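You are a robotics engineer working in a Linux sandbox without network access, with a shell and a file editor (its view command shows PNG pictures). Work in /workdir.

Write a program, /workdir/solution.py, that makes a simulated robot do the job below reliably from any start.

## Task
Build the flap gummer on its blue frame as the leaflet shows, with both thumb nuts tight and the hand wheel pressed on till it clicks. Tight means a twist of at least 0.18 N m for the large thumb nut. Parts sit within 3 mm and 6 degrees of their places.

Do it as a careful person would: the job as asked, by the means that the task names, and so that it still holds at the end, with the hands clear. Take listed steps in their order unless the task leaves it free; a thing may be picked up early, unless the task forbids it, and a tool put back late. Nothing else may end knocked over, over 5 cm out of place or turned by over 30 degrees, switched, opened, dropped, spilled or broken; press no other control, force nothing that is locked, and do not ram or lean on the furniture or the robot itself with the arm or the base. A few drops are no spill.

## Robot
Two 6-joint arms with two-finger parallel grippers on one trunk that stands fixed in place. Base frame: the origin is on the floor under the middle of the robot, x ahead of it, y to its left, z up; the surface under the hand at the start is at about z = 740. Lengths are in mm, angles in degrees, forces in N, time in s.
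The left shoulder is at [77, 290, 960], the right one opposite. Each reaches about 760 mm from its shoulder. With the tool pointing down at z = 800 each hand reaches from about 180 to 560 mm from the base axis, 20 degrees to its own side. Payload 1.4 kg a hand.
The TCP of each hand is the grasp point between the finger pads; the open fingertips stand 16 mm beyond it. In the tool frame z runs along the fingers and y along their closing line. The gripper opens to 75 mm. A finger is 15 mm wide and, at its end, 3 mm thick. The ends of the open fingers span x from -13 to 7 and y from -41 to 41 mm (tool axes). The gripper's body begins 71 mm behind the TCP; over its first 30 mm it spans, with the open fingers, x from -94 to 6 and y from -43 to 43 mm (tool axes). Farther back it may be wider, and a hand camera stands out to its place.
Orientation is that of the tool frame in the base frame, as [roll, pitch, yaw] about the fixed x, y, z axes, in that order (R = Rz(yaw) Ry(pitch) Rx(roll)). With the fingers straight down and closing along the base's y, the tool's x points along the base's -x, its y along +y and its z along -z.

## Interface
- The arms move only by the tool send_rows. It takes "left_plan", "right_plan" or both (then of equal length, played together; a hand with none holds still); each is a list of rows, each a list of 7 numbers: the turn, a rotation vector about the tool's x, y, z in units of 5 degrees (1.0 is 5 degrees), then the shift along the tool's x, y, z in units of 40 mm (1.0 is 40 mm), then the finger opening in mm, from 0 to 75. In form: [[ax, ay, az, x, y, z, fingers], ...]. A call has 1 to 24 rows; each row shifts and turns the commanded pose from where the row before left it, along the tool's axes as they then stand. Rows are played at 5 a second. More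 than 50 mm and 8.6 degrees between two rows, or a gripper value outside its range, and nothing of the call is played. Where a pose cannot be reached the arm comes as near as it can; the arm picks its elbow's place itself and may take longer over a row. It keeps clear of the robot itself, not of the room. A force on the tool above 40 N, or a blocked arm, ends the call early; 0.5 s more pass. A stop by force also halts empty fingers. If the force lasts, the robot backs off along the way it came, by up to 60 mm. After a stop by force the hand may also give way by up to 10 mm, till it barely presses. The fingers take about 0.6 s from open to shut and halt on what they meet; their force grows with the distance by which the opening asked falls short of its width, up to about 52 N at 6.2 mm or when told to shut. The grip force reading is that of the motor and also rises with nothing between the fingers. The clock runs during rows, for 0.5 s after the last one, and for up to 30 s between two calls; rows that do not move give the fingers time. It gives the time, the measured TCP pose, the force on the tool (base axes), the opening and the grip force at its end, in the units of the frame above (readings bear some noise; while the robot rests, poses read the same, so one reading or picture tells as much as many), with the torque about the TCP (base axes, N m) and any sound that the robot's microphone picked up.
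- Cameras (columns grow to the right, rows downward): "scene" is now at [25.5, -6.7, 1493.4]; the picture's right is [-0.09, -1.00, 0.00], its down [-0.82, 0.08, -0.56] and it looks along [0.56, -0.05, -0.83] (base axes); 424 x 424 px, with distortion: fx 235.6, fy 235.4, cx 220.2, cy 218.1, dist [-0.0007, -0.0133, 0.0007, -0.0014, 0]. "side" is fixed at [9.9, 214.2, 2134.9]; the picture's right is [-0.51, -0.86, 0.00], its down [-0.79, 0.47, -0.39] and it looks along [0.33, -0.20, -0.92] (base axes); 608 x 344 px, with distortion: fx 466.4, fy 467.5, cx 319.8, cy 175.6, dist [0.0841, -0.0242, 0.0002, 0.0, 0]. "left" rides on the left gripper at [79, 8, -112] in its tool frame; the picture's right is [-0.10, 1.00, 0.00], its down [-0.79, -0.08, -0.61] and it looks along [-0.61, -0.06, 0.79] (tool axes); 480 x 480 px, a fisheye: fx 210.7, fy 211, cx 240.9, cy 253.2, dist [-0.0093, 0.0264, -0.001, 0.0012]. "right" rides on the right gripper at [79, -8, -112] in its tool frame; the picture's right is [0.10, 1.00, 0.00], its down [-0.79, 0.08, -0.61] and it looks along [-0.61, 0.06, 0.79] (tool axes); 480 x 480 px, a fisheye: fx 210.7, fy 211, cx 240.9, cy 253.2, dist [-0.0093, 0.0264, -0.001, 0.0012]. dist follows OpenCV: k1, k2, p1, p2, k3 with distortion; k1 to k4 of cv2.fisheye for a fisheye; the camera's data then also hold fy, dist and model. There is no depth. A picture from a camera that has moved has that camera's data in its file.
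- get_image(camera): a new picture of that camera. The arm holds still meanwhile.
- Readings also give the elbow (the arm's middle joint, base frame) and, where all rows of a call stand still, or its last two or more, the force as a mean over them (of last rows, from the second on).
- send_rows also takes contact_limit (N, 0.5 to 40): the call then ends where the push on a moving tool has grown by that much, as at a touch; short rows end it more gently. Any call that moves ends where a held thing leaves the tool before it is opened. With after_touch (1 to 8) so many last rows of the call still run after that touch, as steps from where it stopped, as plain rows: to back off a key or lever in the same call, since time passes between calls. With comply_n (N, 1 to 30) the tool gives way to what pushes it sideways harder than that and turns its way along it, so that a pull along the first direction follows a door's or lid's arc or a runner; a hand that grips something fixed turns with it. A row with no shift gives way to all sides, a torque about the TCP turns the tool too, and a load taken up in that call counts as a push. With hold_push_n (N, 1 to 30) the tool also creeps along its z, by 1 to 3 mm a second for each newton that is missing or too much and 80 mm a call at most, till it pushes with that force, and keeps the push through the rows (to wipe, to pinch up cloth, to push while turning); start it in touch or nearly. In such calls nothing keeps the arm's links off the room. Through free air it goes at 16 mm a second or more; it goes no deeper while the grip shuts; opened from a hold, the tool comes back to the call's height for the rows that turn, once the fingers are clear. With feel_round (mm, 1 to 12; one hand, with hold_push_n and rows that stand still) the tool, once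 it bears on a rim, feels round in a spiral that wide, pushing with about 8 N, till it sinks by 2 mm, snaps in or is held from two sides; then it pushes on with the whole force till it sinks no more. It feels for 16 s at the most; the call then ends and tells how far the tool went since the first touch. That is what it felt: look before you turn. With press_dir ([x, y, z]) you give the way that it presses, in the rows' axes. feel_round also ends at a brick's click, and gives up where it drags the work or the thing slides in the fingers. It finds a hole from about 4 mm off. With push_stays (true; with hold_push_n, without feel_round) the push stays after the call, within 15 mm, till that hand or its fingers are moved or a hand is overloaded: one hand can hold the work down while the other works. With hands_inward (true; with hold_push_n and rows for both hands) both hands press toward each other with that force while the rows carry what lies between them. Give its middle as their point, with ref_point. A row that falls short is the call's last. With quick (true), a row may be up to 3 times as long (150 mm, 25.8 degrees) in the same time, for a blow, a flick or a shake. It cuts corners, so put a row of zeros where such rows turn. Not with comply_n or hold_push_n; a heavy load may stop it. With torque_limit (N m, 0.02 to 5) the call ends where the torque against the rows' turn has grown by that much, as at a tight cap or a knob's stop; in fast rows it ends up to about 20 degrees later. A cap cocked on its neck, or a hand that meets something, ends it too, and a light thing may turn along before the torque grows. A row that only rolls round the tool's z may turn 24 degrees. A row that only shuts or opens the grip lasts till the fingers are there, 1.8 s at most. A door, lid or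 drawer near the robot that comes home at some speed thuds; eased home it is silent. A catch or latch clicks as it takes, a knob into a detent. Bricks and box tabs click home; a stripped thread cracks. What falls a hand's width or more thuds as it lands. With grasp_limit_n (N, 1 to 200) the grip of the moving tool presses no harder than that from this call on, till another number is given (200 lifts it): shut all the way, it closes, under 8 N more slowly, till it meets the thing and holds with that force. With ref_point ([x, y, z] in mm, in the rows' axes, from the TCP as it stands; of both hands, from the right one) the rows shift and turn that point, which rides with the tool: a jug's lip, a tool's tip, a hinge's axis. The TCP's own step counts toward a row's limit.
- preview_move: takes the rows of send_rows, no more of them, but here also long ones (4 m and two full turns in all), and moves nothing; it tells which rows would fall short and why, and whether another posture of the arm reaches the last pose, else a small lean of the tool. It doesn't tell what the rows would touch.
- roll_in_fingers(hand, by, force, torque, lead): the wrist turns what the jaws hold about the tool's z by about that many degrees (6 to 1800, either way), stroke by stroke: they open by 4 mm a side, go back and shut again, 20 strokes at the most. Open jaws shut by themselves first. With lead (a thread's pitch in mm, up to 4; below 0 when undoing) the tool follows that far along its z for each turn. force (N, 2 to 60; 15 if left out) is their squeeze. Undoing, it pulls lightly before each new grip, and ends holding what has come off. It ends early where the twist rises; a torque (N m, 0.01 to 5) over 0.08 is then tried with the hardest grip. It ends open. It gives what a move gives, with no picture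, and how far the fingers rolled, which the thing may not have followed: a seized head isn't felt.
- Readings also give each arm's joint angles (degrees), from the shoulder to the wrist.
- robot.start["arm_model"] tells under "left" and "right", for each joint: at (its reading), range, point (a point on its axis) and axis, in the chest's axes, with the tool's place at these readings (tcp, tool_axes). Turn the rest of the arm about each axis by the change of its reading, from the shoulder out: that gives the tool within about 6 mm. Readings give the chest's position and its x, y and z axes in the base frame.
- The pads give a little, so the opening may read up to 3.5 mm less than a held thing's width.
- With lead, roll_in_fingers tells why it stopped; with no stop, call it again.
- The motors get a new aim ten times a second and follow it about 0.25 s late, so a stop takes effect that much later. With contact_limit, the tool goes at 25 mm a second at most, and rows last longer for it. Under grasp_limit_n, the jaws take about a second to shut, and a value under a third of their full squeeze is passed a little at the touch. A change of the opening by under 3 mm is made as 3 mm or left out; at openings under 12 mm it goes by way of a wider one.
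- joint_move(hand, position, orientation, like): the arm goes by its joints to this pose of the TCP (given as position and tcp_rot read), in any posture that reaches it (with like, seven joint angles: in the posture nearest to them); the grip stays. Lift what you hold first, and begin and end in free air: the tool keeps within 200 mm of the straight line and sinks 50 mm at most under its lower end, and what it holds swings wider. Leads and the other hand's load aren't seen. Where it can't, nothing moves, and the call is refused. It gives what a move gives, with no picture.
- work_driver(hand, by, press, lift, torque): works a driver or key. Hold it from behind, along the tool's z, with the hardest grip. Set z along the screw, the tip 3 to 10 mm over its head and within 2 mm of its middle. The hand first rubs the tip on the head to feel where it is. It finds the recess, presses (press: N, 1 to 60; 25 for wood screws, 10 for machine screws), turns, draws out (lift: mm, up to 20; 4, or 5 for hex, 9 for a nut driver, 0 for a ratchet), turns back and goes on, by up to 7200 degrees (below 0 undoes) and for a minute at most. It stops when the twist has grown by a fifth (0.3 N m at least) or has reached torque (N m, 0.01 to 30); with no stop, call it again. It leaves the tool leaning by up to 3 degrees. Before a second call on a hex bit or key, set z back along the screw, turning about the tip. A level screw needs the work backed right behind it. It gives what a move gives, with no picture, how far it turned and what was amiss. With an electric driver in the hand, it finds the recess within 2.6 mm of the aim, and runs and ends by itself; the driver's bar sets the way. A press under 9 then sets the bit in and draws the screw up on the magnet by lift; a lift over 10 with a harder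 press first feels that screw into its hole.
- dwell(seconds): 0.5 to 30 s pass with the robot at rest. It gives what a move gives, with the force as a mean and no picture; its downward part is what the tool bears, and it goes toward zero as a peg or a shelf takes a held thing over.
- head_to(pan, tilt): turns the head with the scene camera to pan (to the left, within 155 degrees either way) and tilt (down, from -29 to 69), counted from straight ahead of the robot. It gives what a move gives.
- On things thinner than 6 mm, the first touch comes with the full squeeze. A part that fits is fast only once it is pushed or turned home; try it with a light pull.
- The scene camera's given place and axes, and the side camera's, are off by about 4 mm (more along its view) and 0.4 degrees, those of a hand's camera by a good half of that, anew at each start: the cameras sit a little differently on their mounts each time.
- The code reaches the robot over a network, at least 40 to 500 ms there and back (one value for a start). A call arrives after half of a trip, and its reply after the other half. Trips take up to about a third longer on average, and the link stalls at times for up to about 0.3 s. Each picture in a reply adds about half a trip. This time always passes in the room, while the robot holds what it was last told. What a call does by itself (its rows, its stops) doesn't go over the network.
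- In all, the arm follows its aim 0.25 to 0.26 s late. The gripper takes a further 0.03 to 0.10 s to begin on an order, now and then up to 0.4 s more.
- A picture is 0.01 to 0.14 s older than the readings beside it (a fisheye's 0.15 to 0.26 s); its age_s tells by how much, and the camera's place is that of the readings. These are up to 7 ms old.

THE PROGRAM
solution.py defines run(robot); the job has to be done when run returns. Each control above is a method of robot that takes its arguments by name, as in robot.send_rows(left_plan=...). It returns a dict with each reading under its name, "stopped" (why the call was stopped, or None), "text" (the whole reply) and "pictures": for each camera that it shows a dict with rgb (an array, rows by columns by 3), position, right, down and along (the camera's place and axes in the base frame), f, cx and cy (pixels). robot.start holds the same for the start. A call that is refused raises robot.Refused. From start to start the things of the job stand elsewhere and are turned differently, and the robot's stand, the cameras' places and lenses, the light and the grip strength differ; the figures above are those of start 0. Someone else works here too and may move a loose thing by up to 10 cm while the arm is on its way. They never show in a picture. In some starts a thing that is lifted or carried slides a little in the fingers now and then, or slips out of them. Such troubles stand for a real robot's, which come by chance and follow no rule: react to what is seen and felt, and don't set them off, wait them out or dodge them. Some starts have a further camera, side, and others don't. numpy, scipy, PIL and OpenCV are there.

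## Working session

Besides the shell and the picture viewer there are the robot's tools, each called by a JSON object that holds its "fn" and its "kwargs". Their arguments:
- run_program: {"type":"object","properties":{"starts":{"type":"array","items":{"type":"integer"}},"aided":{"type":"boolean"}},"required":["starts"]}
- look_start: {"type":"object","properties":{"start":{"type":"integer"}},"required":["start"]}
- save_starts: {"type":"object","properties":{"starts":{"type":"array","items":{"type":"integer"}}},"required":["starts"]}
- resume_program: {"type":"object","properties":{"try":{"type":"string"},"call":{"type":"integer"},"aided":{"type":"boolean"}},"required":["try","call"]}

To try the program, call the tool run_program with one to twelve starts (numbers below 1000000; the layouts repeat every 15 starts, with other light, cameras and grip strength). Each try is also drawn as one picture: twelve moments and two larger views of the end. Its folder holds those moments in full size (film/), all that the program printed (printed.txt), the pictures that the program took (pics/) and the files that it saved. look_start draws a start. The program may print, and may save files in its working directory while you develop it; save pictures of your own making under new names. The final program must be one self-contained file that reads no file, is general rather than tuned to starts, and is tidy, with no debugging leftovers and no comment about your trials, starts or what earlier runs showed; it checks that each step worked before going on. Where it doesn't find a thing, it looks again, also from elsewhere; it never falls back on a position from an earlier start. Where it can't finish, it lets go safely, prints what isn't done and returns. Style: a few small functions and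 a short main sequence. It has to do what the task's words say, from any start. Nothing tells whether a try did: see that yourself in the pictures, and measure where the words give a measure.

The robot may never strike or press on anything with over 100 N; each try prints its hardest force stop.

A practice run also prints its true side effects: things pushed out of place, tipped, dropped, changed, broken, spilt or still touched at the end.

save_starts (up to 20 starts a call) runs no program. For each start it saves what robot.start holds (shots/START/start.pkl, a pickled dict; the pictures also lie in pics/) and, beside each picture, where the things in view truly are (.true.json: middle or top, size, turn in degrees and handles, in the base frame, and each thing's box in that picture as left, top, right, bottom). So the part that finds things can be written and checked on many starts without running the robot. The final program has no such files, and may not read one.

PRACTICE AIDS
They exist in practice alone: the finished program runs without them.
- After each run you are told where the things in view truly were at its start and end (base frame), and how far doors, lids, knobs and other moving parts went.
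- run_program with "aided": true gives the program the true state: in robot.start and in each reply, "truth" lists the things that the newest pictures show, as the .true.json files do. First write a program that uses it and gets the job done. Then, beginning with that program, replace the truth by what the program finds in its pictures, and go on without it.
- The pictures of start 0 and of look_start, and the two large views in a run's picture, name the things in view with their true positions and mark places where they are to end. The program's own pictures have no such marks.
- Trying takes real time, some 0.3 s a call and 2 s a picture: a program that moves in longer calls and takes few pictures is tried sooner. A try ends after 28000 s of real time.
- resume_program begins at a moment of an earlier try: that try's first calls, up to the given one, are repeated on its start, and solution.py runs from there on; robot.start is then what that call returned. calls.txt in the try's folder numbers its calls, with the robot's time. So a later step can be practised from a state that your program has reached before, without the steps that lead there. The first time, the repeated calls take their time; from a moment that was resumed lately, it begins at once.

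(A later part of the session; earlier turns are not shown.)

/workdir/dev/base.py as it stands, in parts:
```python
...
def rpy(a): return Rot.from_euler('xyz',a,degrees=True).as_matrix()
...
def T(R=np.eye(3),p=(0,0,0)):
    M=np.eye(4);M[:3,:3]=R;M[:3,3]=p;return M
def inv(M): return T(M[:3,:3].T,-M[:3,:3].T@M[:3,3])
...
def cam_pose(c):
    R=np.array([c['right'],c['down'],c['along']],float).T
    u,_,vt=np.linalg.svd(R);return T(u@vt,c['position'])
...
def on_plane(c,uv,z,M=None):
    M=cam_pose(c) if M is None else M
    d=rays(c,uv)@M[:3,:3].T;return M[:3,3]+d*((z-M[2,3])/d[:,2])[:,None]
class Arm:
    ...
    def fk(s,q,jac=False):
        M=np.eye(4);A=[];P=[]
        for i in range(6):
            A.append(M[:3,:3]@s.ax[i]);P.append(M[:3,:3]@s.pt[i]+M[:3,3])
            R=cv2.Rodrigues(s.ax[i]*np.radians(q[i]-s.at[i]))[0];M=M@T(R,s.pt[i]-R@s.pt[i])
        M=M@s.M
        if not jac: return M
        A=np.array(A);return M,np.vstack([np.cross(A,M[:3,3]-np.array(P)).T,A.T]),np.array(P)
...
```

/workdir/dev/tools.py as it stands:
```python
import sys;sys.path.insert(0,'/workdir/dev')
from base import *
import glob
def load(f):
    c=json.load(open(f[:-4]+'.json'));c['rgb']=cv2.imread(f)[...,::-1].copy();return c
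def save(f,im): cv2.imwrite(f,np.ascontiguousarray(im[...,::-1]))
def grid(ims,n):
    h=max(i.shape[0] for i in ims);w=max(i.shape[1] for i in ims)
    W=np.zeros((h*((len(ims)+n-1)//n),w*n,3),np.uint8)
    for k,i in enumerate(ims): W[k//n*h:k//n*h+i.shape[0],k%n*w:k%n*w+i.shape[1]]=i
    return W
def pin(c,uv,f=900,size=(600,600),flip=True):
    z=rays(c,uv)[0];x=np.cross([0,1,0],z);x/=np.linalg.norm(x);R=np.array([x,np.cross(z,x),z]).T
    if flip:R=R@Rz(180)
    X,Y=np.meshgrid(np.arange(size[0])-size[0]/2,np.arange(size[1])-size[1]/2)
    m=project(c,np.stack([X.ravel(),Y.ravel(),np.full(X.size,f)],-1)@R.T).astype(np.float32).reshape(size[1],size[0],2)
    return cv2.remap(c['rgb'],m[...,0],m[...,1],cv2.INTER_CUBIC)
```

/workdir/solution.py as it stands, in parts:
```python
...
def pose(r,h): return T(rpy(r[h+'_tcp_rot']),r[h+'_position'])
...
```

```bash
cd /workdir; cat $(ls -d runs/* | tail -1)/printed.txt
```

```text
go 2.8 dp [-6.9  6.6  2.7] dr [ 0.51  0.8  -0.9 ] dq [-0.55 -1.    1.15  0.66  0.4  -1.45] F [-4.7, 1.0, -0.6] 
dwell 4.7 dp [-6.3  6.   2.8] dr [ 0.5  0.6 -0.4] dq [-0.55 -1.    1.05  0.66  0.4  -0.85] F [-4.2, 0.3, -0.2] 
dwell 6.6 dp [-6.1  5.8  2.8] dr [ 0.5  0.6 -0.4] dq [-0.45 -1.    0.95  0.66  0.4  -0.85] F [-4.3, 1.4, -1.2] 
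zero 7.8 dp [-5.9  5.8  2.8] dr [ 0.5  0.6 -0.4] dq [-0.45 -0.9   0.95  0.66  0.4  -0.85] F [-4.0, 0.8, -1.1] 
zero 9.1 dp [-5.8  5.7  2.9] dr [ 0.5  0.6 -0.4] dq [-0.45 -0.9   0.95  0.66  0.4  -0.85] F [-5.2, 1.3, -0.6] 
ax0 1 10.3 dp [-4.3  5.   3.3] dr [ 0.4  0.2 -0.3] dq [-0.42 -1.06  0.86  0.41  0.4  -0.82] F [-5.4, 0.5, -1.4] 
ax0 1 11.5 dp [-3.7  4.7  3.9] dr [ 0.4 -0.1 -0.3] dq [-0.38 -1.12  0.88  0.24  0.4  -0.78] F [-5.1, 1.3, -1.6] 
ax0 1 12.7 dp [-3.3  4.6  3.3] dr [ 0.4 -0.2 -0.3] dq [-0.35 -1.19  1.11 -0.02  0.4  -0.65] F [-5.6, -0.3, -1.2] 
ax0 1 13.9 dp [-1.2  3.9  3.7] dr [ 0.4 -0.6 -0.3] dq [-0.32 -1.15  0.85 -0.29  0.4  -0.62] F [-5.4, 0.5, -0.2] 
ax0 1 15.1 dp [-0.9  3.6  2.6] dr [ 0.3 -0.7 -0.3] dq [-0.28 -1.02  1.   -0.57  0.4  -0.58] F [-5.4, 1.9, -0.8] 
ax0 1 16.2 dp [0.5 3.3 3.9] dr [ 0.3 -1.2 -0.3] dq [-0.25 -1.29  0.95 -0.75  0.4  -0.55] F [-5.4, 0.8, -1.1] 
ax0 -1 17.4 dp [2.7 3.1 3.9] dr [ 0.3 -1.2 -0.3] dq [-0.28 -0.82  0.2  -0.57  0.4  -0.58] F [-3.0, 1.7, -1.2] 
ax0 -1 18.5 dp [4.8 3.  4. ] dr [ 0.3 -1.2 -0.3] dq [-0.32 -0.35 -0.55 -0.29  0.4  -0.62] F [-0.2, 0.9, 0.0] 
ax0 -1 19.8 dp [4.7 3.  2. ] dr [ 0.3 -0.8 -0.3] dq [-0.35  0.11 -0.79 -0.12  0.4  -0.65] F [1.8, 0.0, 0.3] 
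ax0 -1 20.9 dp [4.5 3.5 0.8] dr [ 0.4 -0.4 -0.3] dq [-0.38  0.58 -1.12  0.24  0.4  -0.68] F [2.0, -0.9, 0.2] 
ax0 -1 22.1 dp [ 3.7  3.7 -1.3] dr [ 0.4  0.2 -0.3] dq [-0.42  1.04 -1.24  0.51  0.4  -0.72] F [2.8, 0.1, 1.3] 
ax0 -1 23.3 dp [ 0.9  4.  -4.4] dr [ 0.5  1.1 -0.3] dq [-0.35  1.5  -1.05  0.76  0.4  -0.65] F [5.3, 0.2, 0.2] 
ax1 1 24.6 dp [ 0.8  2.1 -4.4] dr [ 0.5  1.1 -0.3] dq [-0.07  1.45 -1.04  0.69  0.4  -0.37] F [3.7, -0.1, 0.6] 
ax1 1 25.8 dp [ 0.8  0.9 -4.8] dr [ 0.5   1.2  -0.21] dq [ 0.11  1.5  -1.12  0.72  0.4  -0.19] F [4.2, -0.7, 0.7] 
ax1 1 26.9 dp [-0.4  0.3 -5.3] dr [ 0.6   1.4  -0.11] dq [ 0.19  1.56 -0.9   0.75  0.4   0.09] F [4.3, -1.0, 0.2] 
ax1 1 28.1 dp [-0.5 -1.5 -5.3] dr [ 0.6   1.4  -0.11] dq [ 0.37  1.6  -0.98  0.78  0.4   0.37] F [3.9, -1.3, -0.4] 
ax1 1 29.2 dp [-2.1 -2.6 -6.6] dr [ 0.6   1.7  -0.01] dq [ 0.55  1.65 -0.65  0.81  0.4   0.55] F [5.8, -0.2, 0.6] 
ax1 1 30.4 dp [-2.  -2.4 -6.7] dr [0.6  1.7  0.29] dq [ 0.53  1.69 -0.72  0.83  0.4   0.83] F [3.4, -0.7, -0.1] 
ax1 -1 31.6 dp [-1.9 -0.5 -6.6] dr [0.6  1.7  0.29] dq [ 0.25  1.55 -0.65  0.81  0.4   0.55] F [5.3, -1.4, 0.2] 
ax1 -1 32.8 dp [-2.1  1.2 -6.7] dr [0.6  1.7  0.29] dq [-0.03  1.5  -0.58  0.78  0.4   0.27] F [2.9, 0.1, -0.5] 
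ax1 -1 34.0 dp [-2.3  2.1 -6.6] dr [0.6  1.7  0.19] dq [-0.11  1.46 -0.5   0.75  0.4   0.09] F [3.5, -0.3, -0.8] 
ax1 -1 35.2 dp [-2.5  3.2 -6.6] dr [0.6  1.7  0.09] dq [-0.29  1.4  -0.42  0.72  0.4  -0.19] F [3.0, -0.1, 0.2] 
ax1 -1 36.4 dp [-2.6  4.9 -6.5] dr [0.6  1.7  0.09] dq [-0.47  1.35 -0.34  0.69  0.4  -0.47] F [3.8, -0.4, -0.1] 
ax1 -1 37.6 dp [-2.5  5.3 -6.5] dr [ 0.6   1.7  -0.11] dq [-0.55  1.3  -0.25  0.66  0.4  -0.65] F [2.7, 0.1, -0.1] 
ax2 1 38.8 dp [-2.7  5.1 -8.3] dr [ 0.6   1.8  -0.21] dq [-0.55  1.38  0.08  0.35  0.4  -0.65] F [2.8, 0.8, 0.1] 
ax2 1 40.0 dp [ -3.    5.  -10.2] dr [ 0.6   1.8  -0.21] dq [-0.45  1.45  0.42  0.03  0.4  -0.65] F [0.7, 0.4, -1.0] 
ax2 1 41.2 dp [ -3.3   5.  -11.6] dr [ 0.6   1.8  -0.21] dq [-0.45  1.53  0.77 -0.39  0.4  -0.65] F [0.6, 1.6, -2.0] 
ax2 1 42.4 dp [ -3.4   4.9 -13.3] dr [ 0.6   1.8  -0.21] dq [-0.45  1.5   1.12 -0.71  0.4  -0.65] F [-0.5, 1.5, -1.3] 
ax2 1 43.6 dp [ -1.8   4.7 -14.1] dr [ 0.5   1.5  -0.21] dq [-0.45  1.57  1.07 -1.13  0.4  -0.65] F [-1.3, 0.5, -2.1] 
ax2 1 44.8 dp [ -1.1   4.6 -14.5] dr [ 0.5   1.4  -0.21] dq [-0.45  1.63  1.03 -1.25  0.4  -0.65] F [0.2, 0.4, -2.0] 
ax2 -1 46.0 dp [ -1.2   4.4 -12.2] dr [ 0.5   1.4  -0.21] dq [-0.45  1.57  0.67 -0.73  0.4  -0.65] F [0.3, 1.3, -2.1] 
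ax2 -1 47.2 dp [ -1.    4.3 -10.2] dr [ 0.5   1.4  -0.21] dq [-0.35  1.5   0.32 -0.31  0.4  -0.55] F [0.3, 0.4, -2.0] 
ax2 -1 48.4 dp [-0.7  4.1 -8.2] dr [ 0.5   1.3  -0.21] dq [-0.35  1.43 -0.03  0.01  0.4  -0.55] F [2.9, 0.5, -0.1] 
ax2 -1 49.5 dp [-0.3  4.2 -6.1] dr [ 0.5   1.2  -0.21] dq [-0.35  1.35 -0.38  0.33  0.4  -0.55] F [3.7, -0.6, -0.2] 
ax2 -1 50.7 dp [-0.1  4.  -4.2] dr [ 0.5  1.1 -0.2] dq [-0.35  1.28 -0.72  0.65  0.4  -0.55] F [2.9, 0.2, 0.5] 
ax2 -1 51.9 dp [ 0.   3.9 -2.4] dr [ 0.5  1.1 -0.2] dq [-0.35  1.2  -1.05  1.06  0.4  -0.55] F [2.5, 0.0, 0.9] 
away 53.3 dp [ 4.12 -1.29  3.43] dr [ 0.32 -2.    1.11] dq [ 0.26 -1.28  1.01 -1.73  0.4   1.36] F [-5.7, -0.1, -1.8] 
back 54.8 dp [-4.5  4.6 -6.7] dr [ 0.62  2.6  -0.91] dq [-0.35  1.8  -0.65  1.56  0.4  -1.25] F [5.4, -1.9, 1.2] 
corr 57.4 dp [-3.21  6.51 -8.92] dr [ 1.    2.4  -0.41] dq [-0.53  2.01 -0.67  1.23  0.65 -0.95] F [4.4, -0.4, 0.8] 
     err [ 0.2  2.2 -1.4] [0.3 0.1 0.2]
corr 61.6 dp [-2.28  6.57 -9.45] dr [ 1.21  2.1  -0.31] dq [-0.42  1.86 -0.38  0.73  0.94 -0.75] F [4.3, 0.1, -0.1] 
     err [-0.3  0.6 -1.2] [ 0.3  0.1 -0. ]
corr 65.7 dp [ -2.96   6.12 -10.49] dr [ 1.31  2.19 -0.32] dq [-0.36  1.96 -0.24  0.63  1.02 -0.7 ] F [2.8, -0.3, -0.2] 
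     err [-0.6 -0.3 -0.9] [-0.   0.1  0. ]
corr 70.0 dp [ -3.44   5.42 -10.89] dr [ 1.21  2.29 -0.32] dq [-0.3   1.88 -0.08  0.64  0.91 -0.64] F [2.5, 1.1, -0.4] 
     err [-0.5 -0.4 -0.5] [-0.   0.1  0. ]
corr 74.1 dp [ -3.42   4.62 -10.9 ] dr [ 1.21  2.29 -0.32] dq [-0.13  1.9  -0.    0.54  0.9  -0.57] F [3.7, -0.9, 0.4] 
     err [-0.1 -0.7 -0.2] [-0.  -0.1  0. ]
corr 78.2 dp [ -3.44   3.92 -10.49] dr [ 1.21  2.09 -0.32] dq [-0.11  1.7   0.16  0.38  0.92 -0.45] F [4.5, -0.3, -0.6] 
     err [ 0.  -0.6  0.3] [-0.  -0.1  0. ]
away 81.1 dp [ 5.8  -2.06  4.62] dr [-0.29 -3.    0.19] dq [ 0.23 -1.76  1.4  -2.63  0.1   0.33] F [-6.3, 1.9, -1.1] 
back 82.5 dp [-6.8  1.1 -6.1] dr [ 0.4   3.   -0.01] dq [-0.05  1.8  -0.65  1.96  0.1   0.05] F [5.2, -0.7, 0.8] 
corr 85.2 dp [-2.25  0.76 -5.98] dr [ 0.4  2.1 -0. ] dq [-0.04  1.86 -1.08  1.35  0.15  0.05] F [6.1, -1.4, 1.2] 
     err [0.3 0.4 1.5] [ 0.1 -0.1  0. ]
corr 89.3 dp [-2.66  0.95 -6.38] dr [ 0.5   1.9  -0.01] dq [ 0.05  1.55 -0.68  1.06  0.26  0.04] F [6.3, 0.0, -0.2] 
     err [-0.6  0.1 -1. ] [0.1 0.  0. ]
corr 93.5 dp [-3.56  0.94 -7.68] dr [ 0.6   1.9  -0.01] dq [ 0.09  1.44 -0.07  0.59  0.36  0.07] F [3.6, 0.7, -1.0] 
     err [-0.8  0.1 -0.9] [0.1 0.  0. ]
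corr 97.7 dp [-4.46  1.23 -8.29] dr [ 0.6   1.9  -0.01] dq [0.03 1.2  0.33 0.44 0.46 0.11] F [0.5, -0.7, -1.4] 
     err [-0.8  0.4 -0.6] [-0.   0.   0.1]
corr 101.9 dp [-4.87  1.33 -8.38] dr [0.6  1.7  0.09] dq [0.08 0.93 0.81 0.02 0.38 0.16] F [1.1, 0.3, -0.7] 
     err [-0.6  0.  -0.3] [ 0.  -0.1  0. ]
corr 106.0 dp [-5.6   1.73 -8.26] dr [0.6  1.5  0.19] dq [-0.    0.62  1.31 -0.26  0.4   0.18] F [-1.4, 0.1, -2.2] 
     err [-0.7  0.4  0.2] [ 0.  -0.1  0.1]
away 108.8 dp [-0.77 -2.56  0.64] dr [-0.1 -1.   0.2] dq [ 0.31 -1.13  1.57 -1.43 -0.    0.51] F [-5.6, 0.4, -2.2] 
back 110.2 dp [ 0.8 -0.3 -9.3] dr [ 0.2  1.3 -0. ] dq [ 0.05  1.9  -0.65 -0.04 -0.    0.05] F [5.2, -0.4, 0.3] 
corr 112.9 dp [ 1.58 -0.03 -8.19] dr [0.2 1.1 0.1] dq [ 0.01  1.77 -0.67  0.02  0.05  0.1 ] F [4.0, -0.6, 0.3] 
     err [1.  0.3 0.7] [ 0.  -0.2  0.1]
corr 117.2 dp [-0.05  0.17 -8.69] dr [0.3 1.3 0.1] dq [-0.06  1.62 -0.17 -0.12  0.08  0.13] F [5.0, -0.2, -0.2] 
     err [-1.7  0.1 -0.7] [ 0.1  0.3 -0. ]
corr 121.4 dp [-2.1   0.75 -9.2 ] dr [0.3 1.6 0.2] dq [-0.02  1.47  0.11  0.05  0.14  0.17] F [0.7, -0.5, -0.8] 
     err [-1.7  0.6 -0.5] [-0.   0.3  0.1]
corr 125.5 dp [-3.55  1.26 -9.31] dr [0.3 1.9 0.3] dq [-0.1   1.4   0.35  0.18  0.1   0.19] F [0.6, -0.1, -0.2] 
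     err [-1.8  0.8  0. ] [-0.   0.3  0.1]
corr 129.6 dp [-4.62  1.16 -8.62] dr [0.4 1.9 0.2] dq [-0.01  1.19  0.57  0.27  0.18  0.19] F [1.1, 0.5, -0.8] 
     err [-1.  -0.5  0.4] [ 0.1  0.1 -0.1]
corr 133.7 dp [-5.02  0.94 -7.72] dr [0.4 1.8 0.2] dq [0.03 0.89 0.65 0.2  0.18 0.23] F [2.0, -1.0, -0.5] 
     err [-0.5  0.1  0.4] [-0.  -0.1  0. ]
109.49970579147339
left hand would fall short: row 1 (row 1: joint 4 at its end (1 is at the shoulder); short by 310.0 mm and 0.0 degrees; no clear posture reaches the last pose from here)
```

```bash
cd /workdir
cat > /tmp/t.py <<'E'
from tools import *
for s in (0,3,9,12):
  st=pickle.load(open(f'/workdir/shots/{s}/start.pkl','rb'))
  for h in ('left','right'):
    a=Arm(st,h);M,J,P=a.fk([0,0,90,90,90,0],True);print(s,h,P.round(1).tolist(),M[:3,3].round(1),J[3:].T.round(2).tolist())
    c=st['pictures'][h];X=inv(T(rpy(st[h+'_tcp_rot']),st[h+'_position']))@cam_pose(c);print('   cam',X[:3,3].round(2),X[:3,:3].T.round(4).tolist(),c['cx'],c['cy'],c['dist'])
st=pickle.load(open(f'/workdir/shots/8/start.pkl','rb'));c=st['pictures']['side']
print(on_plane(c,[(x/1.5,(y-516)/1.5) for x,y in ((394,842),(335,805),(442,951))],755))
E
./py /tmp/t.py
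```

```text
0 left [[60.1, 300.0, 919.3], [80.1, 300.0, 960.2], [80.2, 300.0, 1224.2], [325.1, 299.9, 1284.2], [364.6, 300.0, 1210.2], [325.1, 300.0, 1174.9]] [ 281.1  300.  1043.9] [[0.0, 0.0, -1.0], [0.0, 1.0, 0.0], [0.0, 1.0, -0.0], [0.0, 1.0, 0.0], [1.0, -0.0, 0.0], [-0.0, -0.0, 1.0]]
   cam [  79.56    7.29 -111.07] [[-0.0976, 0.9952, 0.0018], [-0.7869, -0.0761, -0.6123], [-0.6093, -0.0612, 0.7906]] 240.9 253.2 [-0.0093  0.0264 -0.001   0.0012]
0 right [[60.1, -300.0, 919.3], [80.1, -300.0, 960.2], [80.1, -300.0, 1224.2], [325.1, -300.0, 1284.2], [364.6, -300.1, 1210.2], [325.1, -300.0, 1174.9]] [ 281.1 -300.  1043.9] [[0.0, 0.0, 1.0], [0.0, 1.0, 0.0], [0.0, 1.0, 0.0], [0.0, 1.0, 0.0], [-1.0, 0.0, 0.0], [-0.0, 0.0, -1.0]]
   cam [  79.47   -8.23 -111.68] [[0.0963, 0.9953, 0.0022], [-0.787, 0.0775, -0.6121], [-0.6094, 0.0573, 0.7908]] 240.9 253.2 [-0.0093  0.0264 -0.001   0.0012]
3 left [[60.0, 300.0, 919.0], [79.9, 300.0, 959.9], [80.0, 300.0, 1223.9], [325.0, 300.0, 1283.9], [364.5, 300.0, 1209.9], [325.0, 300.0, 1174.6]] [ 281.   300.  1043.7] [[0.0, 0.0, -1.0], [0.0, 1.0, 0.0], [0.0, 1.0, 0.0], [0.0, 1.0, 0.0], [1.0, 0.0, -0.0], [0.0, 0.0, 1.0]]
   cam [  79.23    8.33 -111.08] [[-0.0965, 0.9953, -0.0011], [-0.7866, -0.077, -0.6127], [-0.6099, -0.0582, 0.7903]] 240.9 253.2 [-0.0093  0.0264 -0.001   0.0012]
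3 right [[60.0, -300.0, 919.0], [80.0, -300.0, 959.9], [80.0, -300.0, 1223.9], [325.0, -300.0, 1283.9], [364.5, -300.0, 1209.8], [325.0, -300.0, 1174.6]] [ 281.  -300.  1043.6] [[0.0, 0.0, 1.0], [-0.0, 1.0, 0.0], [-0.0, 1.0, -0.0], [-0.0, 1.0, -0.0], [-1.0, 0.0, -0.0], [-0.0, -0.0, -1.0]]
   cam [  79.35   -7.27 -111.78] [[0.0982, 0.9952, 0.0003], [-0.7861, 0.0777, -0.6132], [-0.6102, 0.06, 0.79]] 240.9 253.2 [-0.0093  0.0264 -0.001   0.0012]
9 left [[60.1, 300.1, 919.1], [80.1, 300.1, 960.0], [80.2, 300.1, 1224.0], [325.2, 300.1, 1283.9], [364.7, 300.0, 1209.9], [325.1, 300.1, 1174.6]] [ 281.2  300.1 1043.7] [[0.0, 0.0, -1.0], [0.0, 1.0, 0.0], [0.0, 1.0, 0.0], [0.0, 1.0, -0.0], [1.0, 0.0, -0.0], [0.0, -0.0, 1.0]]
   cam [  80.33    7.94 -110.81] [[-0.0961, 0.9954, -0.0005], [-0.7879, -0.0763, -0.6111], [-0.6083, -0.0583, 0.7916]] 240.9 253.2 [-0.0093  0.0264 -0.001   0.0012]
9 right [[60.1, -299.9, 919.1], [80.1, -299.9, 960.0], [80.0, -299.8, 1224.0], [325.0, -299.8, 1284.0], [364.5, -299.9, 1210.0], [325.1, -299.9, 1174.7]] [ 281.1 -299.9 1043.7] [[0.0, 0.0, 1.0], [-0.0, 1.0, 0.0], [-0.0, 1.0, -0.0], [-0.0, 1.0, 0.0], [-1.0, -0.0, 0.0], [-0.0, -0.0, -1.0]]
   cam [  79.83   -8.11 -111.66] [[0.0988, 0.9951, 0.0002], [-0.787, 0.0782, -0.6119], [-0.6089, 0.0603, 0.7909]] 240.9 253.2 [-0.0093  0.0264 -0.001   0.0012]
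12 left [[60.0, 300.0, 919.2], [80.0, 300.0, 960.1], [80.0, 300.0, 1224.1], [325.0, 300.0, 1284.0], [364.5, 300.0, 1210.1], [325.0, 300.0, 1174.8]] [ 281.   300.  1043.8] [[0.0, 0.0, -1.0], [0.0, 1.0, 0.0], [0.0, 1.0, 0.0], [0.0, 1.0, 0.0], [1.0, -0.0, 0.0], [0.0, 0.0, 1.0]]
   cam [  80.06    7.98 -110.97] [[-0.0987, 0.9951, 0.0002], [-0.7867, -0.0779, -0.6124], [-0.6094, -0.0606, 0.7906]] 240.9 253.2 [-0.0093  0.0264 -0.001   0.0012]
12 right [[60.0, -300.0, 919.2], [80.0, -300.0, 960.1], [80.0, -300.0, 1224.1], [324.9, -299.9, 1284.1], [364.5, -300.0, 1210.1], [324.9, -300.0, 1174.8]] [ 281.  -300.  1043.8] [[0.0, 0.0, 1.0], [-0.0, 1.0, 0.0], [-0.0, 1.0, -0.0], [-0.0, 1.0, -0.0], [-1.0, -0.0, -0.0], [0.0, -0.0, -1.0]]
   cam [  79.8    -7.92 -111.79] [[0.0962, 0.9954, -0.0003], [-0.7863, 0.0758, -0.6131], [-0.6103, 0.0592, 0.79]] 240.9 253.2 [-0.0093  0.0264 -0.001   0.0012]
[[ 412.06889331 -209.31149105  755.        ]
 [ 329.69620922 -305.68353005  755.        ]
 [ 606.82643725 -150.02716163  755.        ]]
```

```bash
cd /workdir; cat > dev/arm.py <<'E'
from base import *
SIDE={'left':1,'right':-1}
DOWN=np.diag([-1.,1,-1])
LOW=np.array([-145,-88,-88,-178,-88,-118.]);HIGH=np.array([145,118,85,-2,88,118.])
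def rotvec(R): return np.degrees(cv2.Rodrigues(np.ascontiguousarray(R))[0].ravel())
def turn(v): return cv2.Rodrigues(np.radians(np.array(v,float)))[0]
def Rx(a): return turn([a,0,0])
def Ry(a): return turn([0,a,0])
def Rz(a): return turn([0,0,a])
def fk(side,q):
    R=Rz(q[0]);p=np.array([60,300.*side,960])+R@[20,0,0]
    for a,link in zip(q[1:4],([0,0,264],[245,0,60],[0,0,-74])):
        R=R@Ry(a);p=p+R@link
    R=R@Rx(q[4])@Rz(q[5])
    return T(R@DOWN,p+R@[-44,0,-166.3])
def ik(side,M):
    R=M[:3,:3]@DOWN;w=M[:3,3]-R@[-44,0,-166.3]-[60,300.*side,960]
    a1=np.degrees(np.arctan2(w[1],w[0]));S=Rz(-a1)@R
    pitch=np.arctan2(S[0,2],S[2,2]);a5=-np.arcsin(np.clip(S[1,2],-1,1));a6=np.arctan2(S[1,0],S[1,1])
    x=np.hypot(w[0],w[1])-20+74*np.sin(pitch);z=w[2]+74*np.cos(pitch);L=np.hypot(245,60)
    c=(x*x+z*z-264**2-L*L)/(2*264*L)
    if abs(c)>1: return None
    bend=np.arccos(c);a2=np.arctan2(x,z)-np.arctan2(L*np.sin(bend),264+L*c);a3=bend-np.arctan2(245,60)
    return np.r_[a1,np.degrees([a2,a3,pitch-a2-a3,a5,a6])]
def margin(q):
    if q is None: return -99
    return min((q-LOW).min(),(HIGH-q).min(),q[2]+76.2-8)
class Hand:
    def __init__(s,robot,name):
        s.robot,s.name,s.side=robot,name,SIDE[name];s.read(robot.start);s.cmd=s.pose.copy();s.width=75
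    def read(s,r):
        s.r=r;n=s.name;s.pose=T(rpy(r[n+'_tcp_rot']),r[n+'_position'])
        j=r[n+'_joint angles'];s.q=np.array([-s.side*j[0],j[1],j[3]-90,j[4]-90,s.side*(j[5]-90),s.side*j[6]])
        s.force=np.array(r[n+'_force']);s.gap=r[n+'_width'];return r
    def play(s,poses,width=None,**k):
        if width is not None:s.width=width
        for i in range(0,len(poses),24):
            rows=[]
            for B in poses[i:i+24]:
                D=inv(s.cmd)@B;rows.append([*(rotvec(D[:3,:3])/5).tolist(),*(D[:3,3]/40).tolist(),float(s.width)]);s.cmd=B
            r=s.read(s.robot.send_rows(**{s.name+'_plan':rows},**k))
            if r['stopped']: print('STOPPED',r['stopped']);break
        return r
    def joints_path(s,A,B,step=40,ang=8):
        a,b=ik(s.side,A),ik(s.side,B);n=1
        while True:
            P=[fk(s.side,a+(b-a)*i/n) for i in range(n+1)];D=[inv(p)@q for p,q in zip(P,P[1:])]
            m=max(max(np.linalg.norm(d[:3,3])/step,np.linalg.norm(rotvec(d[:3,:3]))/ang) for d in D)
            if m<=1:return P[1:]
            n=max(n+1,int(n*m))
def line(A,B,step=30,ang=7):
    v=rotvec(A[:3,:3].T@B[:3,:3]);d=B[:3,3]-A[:3,3];n=int(max(1,np.ceil(np.linalg.norm(d)/step),np.ceil(np.linalg.norm(v)/ang)))
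    return [T(A[:3,:3]@turn(v*i/n),A[:3,3]+d*i/n) for i in range(1,n+1)]
def shifted(M,d): return T(M[:3,:3],M[:3,3]+d)
def apply(M,P): return np.asarray(P)@M[:3,:3].T+M[:3,3]
E
cat > dev/e3.py <<'E'
import sys;sys.path.insert(0,'/workdir/dev')
from arm import *
import time,itertools
GP=np.array([(x,y,16) for x in(-13,7) for y in(-41,0,41)]+[(x,y,z) for x in(-94,-44,6) for y in(-50,0,50) for z in(-71,-110)]+[(x,y,z) for x in(62,96) for y in(-25,25) for z in(-95,-130)]+[(x,y,-30) for x in(-30,7) for y in(-45,45)]+[(x,y,z) for x in(-90,0) for y in(-40,40) for z in(-170,-260)],float)
def clearance(M,fr):
    P=apply(M,GP);c=P[:,2].min()-775
    L=np.abs((P-fr['centre'])@Rz(fr['yaw']))-np.array(fr['size'])/2
    c=min(c,np.linalg.norm(np.maximum(L,0),axis=1).min(),(fr['centre'][0]+200+(P[:,2]-740)*.55-P[:,0]).min())
    return c
def view(h,P,head,tilt,fr,d0=70,off=0):
    R=Rz(head)@Ry(-tilt)@DOWN
    for d in range(d0,330,10):
        cam=P-R@Ry(off)@[0,0,d];M=T(R,cam-R@[79,8*h.side,-112])
        if clearance(M,fr)>22 and margin(ik(h.side,M))>4: return M,d
    return None,None
def goto(h,M,fr):
    direct=h.joints_path(h.cmd,M)
    if min(clearance(p,fr) for p in direct)>15: return h.play(direct+[M])
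    def up(A):
        q=ik(h.side,A)
        while fk(h.side,q)[2,3]<960 or clearance(fk(h.side,q),fr)<60:q[1]-=2
        return fk(h.side,q)
    A,B=up(h.cmd),up(M)
    return h.play(h.joints_path(h.cmd,A)+h.joints_path(A,B)+h.joints_path(B,M)+[M])
def run(robot):
    np.set_printoptions(precision=1,suppress=True,linewidth=200)
    H={n:Hand(robot,n) for n in SIDE};th=robot.start['truth'];print(type(th),str(th)[:300]);log=[]
    if isinstance(th,dict): th=th.get('things') or [t for v in th.values() for t in (v['things'] if isinstance(v,dict) else v)]
    fr=[t for t in th if t['name']=='gummer frame'][0]
    def park(h): goto(h,fk(h.side,[35*h.side,-10,15,-15,0,0]),fr)
    for h in H.values():park(h)
    def shoot(h,tag):
        t=time.time();r=robot.get_image(camera=h.name);log.append(dict(tag=tag,hand=h.name,pic=r['pictures'][h.name],pose=h.pose,q=h.q,truth=r['truth']))
        print(len(log)-1,tag,h.r['time'],h.q-ik(h.side,h.cmd),round(time.time()-t,1))
    def tour(h,tag,P,views,**k):
        P=np.array(P,float);rad=np.degrees(np.arctan2(P[1]-300*h.side,P[0]-60))
        for head,tilt in views:
            M,d=view(h,P,rad+head,tilt,fr,**k)
            if M is None: print('no view',tag,head,tilt);continue
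            goto(h,M,fr);shoot(h,f'{tag} {head} {tilt} {d}')
    V=[(-80,40),(-30,45),(0,10),(30,45),(80,40)]
    F=np.array(fr['centre']);Rf=Rz(fr['yaw'])
    if abs(F[0]-459)<2:
        h=H['right']
        for tag,P in (('block',(265,-275,756)),('cap',(261,-431,745)),('fence',(307,-518,748)),('table',(428,-355,757)),('buffer',(315,-235,745)),('nut',(330,-306,748)),('wheel',(412,-209,752))):
            tour(h,tag,P,V)
        tour(h,'nut2',(607,-150,748),V[1:4])
        tour(h,'frame',F+Rf@[80,10,20],V+[(50,20)],off=-10)
        tour(h,'frame',F+Rf@[0,0,-20],V,off=-10)
        park(h)
    else:
        h=H['left']
        tour(h,'frame',F+Rf@[-80,10,20],V,off=-10);tour(h,'frame',F+Rf@[80,10,20],V,off=-10);tour(h,'frame',F+Rf@[0,0,-20],V,off=-10,d0=200)
        tour(h,'trough',(153,540,751),V,d0=100);tour(h,'wiper',(37,510,751),V,d0=100)
        tour(h,'roller',(190,665,766),V[1:4]+V[:1],d0=100);tour(h,'roller',(350,630,766),V[1:],d0=100)
    pickle.dump(log,open('log.pkl','wb'))
E
cat > /tmp/t.py <<'E'
from e3 import *
class R: pass
r=R();r.start=pickle.load(open('/workdir/shots/8/start.pkl','rb'))
for n in SIDE:
    h=Hand(r,n);print(h.q,ik(h.side,h.pose),np.abs(fk(h.side,h.q)-h.pose).max())
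q=np.array([20,30,10,-50,25,70.]);print(ik(1,fk(1,q)),fk(1,[35,-10,15,-15,0,0]).round(1))
E
./py /tmp/t.py; cp dev/e3.py solution.py
```

```text
[-34.5  21.2  -8.9 -12.9   1.   33.7] [-34.49824167  21.16520896  -8.99765442 -12.86082935   0.94307676
  33.69637574] 0.607098814999631
[ 28.8  11.4   3.9 -16.1   0.8 -28.2] [ 28.80699809  11.44914332   3.8525294  -16.17274695   0.78182933
 -28.10910156] 0.462557450417421
[ 20.  30.  10. -50.  25.  70.] [[-8.0000e-01 -6.0000e-01  1.0000e-01  2.4170e+02]
 [-6.0000e-01  8.0000e-01  1.0000e-01  4.2720e+02]
 [-2.0000e-01  0.0000e+00 -1.0000e+00  1.0141e+03]
 [ 0.0000e+00  0.0000e+00  0.0000e+00  1.0000e+00]]
```

{"fn": "run_program", "kwargs": {"starts": [8,9], "aided": true}}

```text
start 8: the program ran to its end; ended at 222 s after 96 calls; force stops 0; side effects: none; picture: runs/005_start8/film.png
truly, at the start (base frame, mm): gummer frame middle [459.0, -14.0, 809.0], turned -86.0 degrees; bearing block middle [588.0, 20.0, 756.0], turned -122.0 degrees; bearing block middle [285.0, -4.0, 756.0], turned -121.0 degrees; bearing block middle [524.0, -268.0, 756.0], turned -84.0 degrees; bearing block middle [265.0, -275.0, 756.0], turned 117.0 degrees; brass gumming roller middle [459.0, 277.0, 766.0], turned -173.0 degrees; red pressure roller middle [537.0, 296.0, 766.0], turned -173.0 degrees; paste trough middle [358.0, 313.0, 751.0], turned -84.0 degrees; wiper bar middle [249.0, 309.0, 751.0], turned -114.0 degrees; feed table middle [428.0, -355.0, 757.0], turned -117.0 degrees; guide fence middle [307.0, -518.0, 748.0], turned 76.0 degrees; cap plate middle [598.0, -280.0, 744.0], turned 85.0 degrees; rubber buffer middle [301.0, -89.0, 745.0], turned -180.0 degrees; guide fence middle [317.0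, -364.0, 748.0], turned -168.0 degrees; cap plate middle [261.0, -431.0, 744.0], turned -99.0 degrees; rubber buffer middle [315.0, -235.0, 745.0], turned 100.0 degrees
truly, at the end (base frame, mm): gummer frame middle [459.0, -14.0, 809.0], turned -86.0 degrees; bearing block middle [588.0, 20.0, 756.0], turned -122.0 degrees; bearing block middle [285.0, -4.0, 756.0], turned -121.0 degrees; bearing block middle [524.0, -268.0, 756.0], turned -84.0 degrees; bearing block middle [265.0, -275.0, 756.0], turned 117.0 degrees; brass gumming roller middle [459.0, 277.0, 766.0], turned -173.0 degrees; red pressure roller middle [537.0, 296.0, 766.0], turned -173.0 degrees; paste trough middle [358.0, 313.0, 751.0], turned -84.0 degrees; wiper bar middle [249.0, 309.0, 751.0], turned -114.0 degrees; feed table middle [428.0, -355.0, 757.0], turned -117.0 degrees; guide fence middle [307.0, -518.0, 748.0], turned 76.0 degrees; cap plate middle [598.0, -280.0, 744.0], turned 85.0 degrees; rubber buffer middle [301.0, -89.0, 745.0], turned -180.0 degrees; guide fence middle [317.0, -364.0, 748.0], turned -168.0 degrees; cap plate middle [261.0, -431.0, 744.0], turned -99.0 degrees; rubber buffer middle [315.0, -235.0, 745.0], turned 100.0 degrees
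-6.2 -7.8] 1.7
7 cap 0 10 170 42.0 [-3.8 -0.5  2.6  1.  -2.3 -5.5] 1.2
8 cap 30 45 130 46.6 [ -0.6 -17.9   1.3   6.3  -8.3  -4.9] 1.3
9 cap 80 40 140 52.0 [ -1.9 -17.2   3.   -1.2  -3.4  -9.2] 1.6
10 fence -80 40 140 61.5 [ -3.8 -13.4   1.1   6.4  -2.7  -6. ] 1.6
11 fence -30 45 130 64.7 [ -3.7 -13.1   1.4   6.5  -6.3  -4.3] 2.1
12 fence 0 10 170 69.6 [ -5.  -15.1   3.8   0.   -2.9  -4.1] 1.6
13 fence 30 45 130 74.4 [ -3.8 -16.4   3.5   2.7  -5.1  -3.4] 1.5
14 fence 80 40 140 77.6 [ -4.3 -16.5   6.3  -3.6  -2.   -6.9] 2.0
15 table -80 40 120 85.8 [-3.2 -8.2 -3.   7.2 -7.3 -6.2] 1.7
16 table -30 45 120 90.6 [-2.9 -9.5 -1.7  3.8 -9.8 -0.2] 2.1
17 table 0 10 160 95.4 [-4.1 -9.6 -0.8  1.4 -7.7 -3.9] 1.5
18 table 30 45 120 100.3 [ -2.6 -10.7  -1.1   4.2  -9.4  -0.5] 1.5
19 table 80 40 120 105.1 [ -3.2 -11.2   0.9  -2.4  -7.5  -6.2] 2.1
20 buffer -80 40 140 113.7 [-1.7 -1.5 -7.2  9.9 -9.8 -9.2] 1.4
21 buffer -30 45 130 118.5 [ -1.1  -3.7  -4.8   3.4 -12.8   0.1] 1.6
22 buffer 0 10 170 123.3 [ -3.   -4.2  -4.    2.5 -10.   -4.6] 1.3
23 buffer 30 45 130 128.3 [ -0.1  -6.6  -3.5   4.8 -13.   -0.5] 1.6
24 buffer 80 40 140 133.6 [-0.7 -7.4 -1.1 -3.1 -9.8 -8.7] 1.4
25 nut -80 40 140 142.7 [-1.3 -5.2 -4.5  9.8 -8.7 -9.6] 1.3
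26 nut -30 45 130 145.9 [ -1.2  -5.5  -3.7   6.9 -12.3  -2.9] 1.3
27 nut 0 10 170 150.8 [-2.3 -8.  -2.   2.1 -9.3 -5.3] 1.7
28 nut 30 45 130 155.6 [  0.3 -10.1  -1.6   4.5 -12.   -1.9] 1.2
29 nut 80 40 140 159.0 [ -0.7 -11.5   2.3  -4.4  -8.3 -10.2] 1.9
30 wheel -80 40 230 165.4 [-3.2  1.8 -9.  10.6 -6.7 -9. ] 1.4
31 wheel -30 45 120 170.0 [ -3.4  -4.4  -4.3   2.9 -10.9   1.7] 1.8
32 wheel 0 10 210 173.3 [ -3.   -3.4  -5.1   2.8 -10.4  -4.9] 1.4
33 wheel 30 45 170 176.5 [ -1.1  -3.8  -4.    4.9 -12.3  -1.6] 1.5
34 wheel 80 40 140 179.7 [-2.9 -6.7 -0.7 -2.4 -9.5 -7. ] 1.8
35 nut2 -30 45 250 185.9 [-3.5 -1.1 -6.1  4.1 -9.   2. ] 1.5
no view nut2 0 10
36 nut2 30 45 170 190.3 [ -4.2  -4.9  -5.2   5.8 -10.2   1.2] 1.9
37 frame -80 40 200 195.8 [ -6.2   1.7 -18.3   6.   -1.6   7.3] 1.8
38 frame -30 45 200 199.1 [-6.4 -0.5 -8.8  4.1  0.   5.9] 1.7
no view frame 0 10
39 frame 30 45 200 202.5 [ -5.8   1.6 -12.6   9.1   0.4   4.5] 2.4
40 frame 80 40 200 205.5 [ -4.3   2.7 -20.5   8.4  -3.9  -3.7] 1.6
41 frame 50 20 200 208.3 [ -5.2   6.1 -23.2  13.   -2.7   0.4] 1.8
no view frame -80 40
42 frame -30 45 270 212.3 [ -6.6   2.9 -10.7   5.3  -3.1   4.5] 1.5
no view frame 0 10
43 frame 30 45 270 216.8 [ -4.   -1.5 -11.2   5.6  -5.3  -0.3] 2.8
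no view frame 80 40

start 9: the program ran to its end; ended at 120 s after 74 calls; force stops 0; side effects: none; picture: runs/005_start9/film.png
truly, at the start (base frame, mm): gummer frame middle [423.0, 399.0, 809.0], turned -45.0 degrees; bearing block middle [255.0, 387.0, 756.0], turned -144.0 degrees; bearing block middle [550.0, 494.0, 756.0], turned -164.0 degrees; bearing block middle [280.0, 260.0, 756.0], turned 89.0 degrees; bearing block middle [491.0, 544.0, 756.0], turned -136.0 degrees; brass gumming roller middle [263.0, 629.0, 766.0], turned -112.0 degrees; red pressure roller middle [286.0, 706.0, 766.0], turned -112.0 degrees; paste trough middle [153.0, 540.0, 751.0], turned -56.0 degrees; wiper bar middle [37.0, 510.0, 751.0], turned 133.0 degrees; feed table middle [792.0, 302.0, 757.0], turned -48.0 degrees; guide fence middle [552.0, 338.0, 748.0], turned 129.0 degrees; cap plate middle [400.0, 245.0, 744.0], turned 179.0 degrees; rubber buffer middle [476.0, 56.0, 745.0], turned -151.0 degrees; guide fence middle [688.0, 77.0, 748.0], turned -90.0 degrees; cap plate middle [625.0, 171.0, 744.0], turned 63.0 degrees; rubber buffer middle [513.0, 263.0, 745.0], turned 66.0 degrees
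truly, at the end (base frame, mm): gummer frame middle [423.0, 399.0, 809.0], turned -45.0 degrees; bearing block middle [255.0, 387.0, 756.0], turned -144.0 degrees; bearing block middle [550.0, 494.0, 756.0], turned -164.0 degrees; bearing block middle [280.0, 260.0, 756.0], turned 89.0 degrees; bearing block middle [491.0, 544.0, 756.0], turned -136.0 degrees; brass gumming roller middle [263.0, 629.0, 766.0], turned -112.0 degrees; red pressure roller middle [286.0, 706.0, 766.0], turned -112.0 degrees; paste trough middle [153.0, 540.0, 751.0], turned -56.0 degrees; wiper bar middle [37.0, 510.0, 751.0], turned 133.0 degrees; feed table middle [792.0, 302.0, 757.0], turned -48.0 degrees; guide fence middle [552.0, 338.0, 748.0], turned 129.0 degrees; cap plate middle [400.0, 245.0, 744.0], turned 179.0 degrees; rubber buffer middle [476.0, 56.0, 745.0], turned -151.0 degrees; guide fence middle [688.0, 77.0, 748.0], turned -90.0 degrees; cap plate middle [625.0, 171.0, 744.0], turned 63.0 degrees; rubber buffer middle [513.0, 263.0, 745.0], turned 66.0 degrees
<class 'list'> [{'name': 'gummer frame', 'centre': [423.0, 399.0, 809.0], 'size': [210.0, 141.0, 139.0], 'yaw': -45.0, 'tilt': 0, 'foot_top_z': [740.0, 879.0]}, {'name': 'bearing block', 'centre': [255.0, 387.0, 756.0], 'size': [21.0, 27.0, 32.0], 'yaw': -144.0, 'tilt': 0, 'foot_top_z': [740.0, 772.0]}, {'name': '
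0 frame -80 40 200 8.9 [-0.4 -1.1  1.   1.1  1.3  1.3] 2.0
1 frame -30 45 200 11.3 [ 0.7  1.1 -0.9  1.5 -1.4 -1.3] 1.3
2 frame 0 10 200 13.6 [ 0.4 -1.5  1.5 -1.5 -1.  -1. ] 1.1
3 frame 30 45 200 15.9 [ 0.6  1.2 -0.9  1.6 -1.4 -1.3] 1.3
4 frame 80 40 200 18.2 [ 0.6 -1.1  1.1 -1.2 -1.1 -1.3] 1.5
5 frame -80 40 200 25.7 [-0.6 -1.6  1.2 -1.1  1.1  1. ] 1.2
6 frame -30 45 200 27.9 [ 0.5  1.5 -0.8  1.7 -1.3 -1.3] 1.1
7 frame 0 10 200 30.2 [ 0.3 -2.   2.1 -2.  -1.2 -1.3] 1.3
8 frame 30 45 200 32.6 [ 0.6  1.6 -1.1  1.9 -1.4 -1.1] 1.1
9 frame 80 40 200 34.9 [ 0.5 -1.4  1.1 -1.3 -1.1 -1.7] 1.1
10 frame -80 40 260 42.2 [-0.3 -1.2  0.2 -1.   1.2  0.9] 1.7
11 frame -30 45 270 44.5 [ 0.1  1.  -0.7  1.3 -0.8 -1.3] 1.1
12 frame 0 10 240 46.8 [ 0.2 -1.5  2.  -1.9 -1.4 -1.4] 1.5
13 frame 30 45 270 49.0 [ 0.4  1.1 -0.7  1.4 -1.5 -1.2] 1.7
14 frame 80 40 260 51.4 [-0.  -1.6  2.  -2.  -0.8 -1.5] 1.2
15 trough -80 40 130 58.6 [-0.2 -0.5  0.5  0.   0.9  0.9] 1.2
16 trough -30 45 130 60.9 [ 0.5  1.5 -0.7  1.  -1.3 -1.3] 1.4
17 trough 0 10 170 63.4 [ 0.4 -1.1  1.1 -1.7 -1.1 -1.2] 1.6
18 trough 30 45 130 65.7 [ 2.2  3.7 -8.3 13.2 -7.1 -8.5] 1.2
19 trough 80 40 130 66.6 [  0.2  -7.3  11.  -30.4 -19.7 -60.3] 1.2
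20 wiper -80 40 130 72.9 [ -9.7   6.2 -37.7  34.1  -3.4 -31.2] 1.3
21 wiper -30 45 130 75.4 [ -7.    6.  -33.3  22.5 -20.7 -22.3] 1.2
22 wiper 0 10 170 77.7 [-12.4  -3.4 -30.   13.7  -8.6 -20.3] 1.8
23 wiper 30 45 130 80.0 [ -2.   -1.2 -23.5   2.1 -25.7 -21.8] 1.2
24 wiper 80 40 130 82.3 [ -5.6  -8.9 -18.9 -11.2 -11.7 -32.3] 1.3
25 roller -30 45 100 89.4 [-11.6 -14.1 -18.1  23.3 -11.6 -21.4] 1.1
26 roller 0 10 150 93.5 [-17.3  -8.4 -26.6  15.5   1.4 -18.3] 1.4
27 roller 30 45 100 97.6 [-12.9 -16.8 -12.2   5.2 -12.5 -18.8] 1.4
28 roller -80 40 110 104.1 [-13.4  -8.  -27.8  32.3   2.8 -26.6] 1.6
29 roller -30 45 100 107.6 [-14.5 -21.4  -3.3  20.   -4.9 -24.7] 1.1
30 roller 0 10 150 111.7 [-19.4 -24.9   9.9   0.2   8.  -18.6] 1.4
31 roller 30 45 100 115.8 [-15.  -23.8   6.3  -3.8  -7.3 -23. ] 1.1
32 roller 80 40 110 119.9 [-16.3 -26.9  12.7 -19.5   4.5 -28.6] 1.4
```

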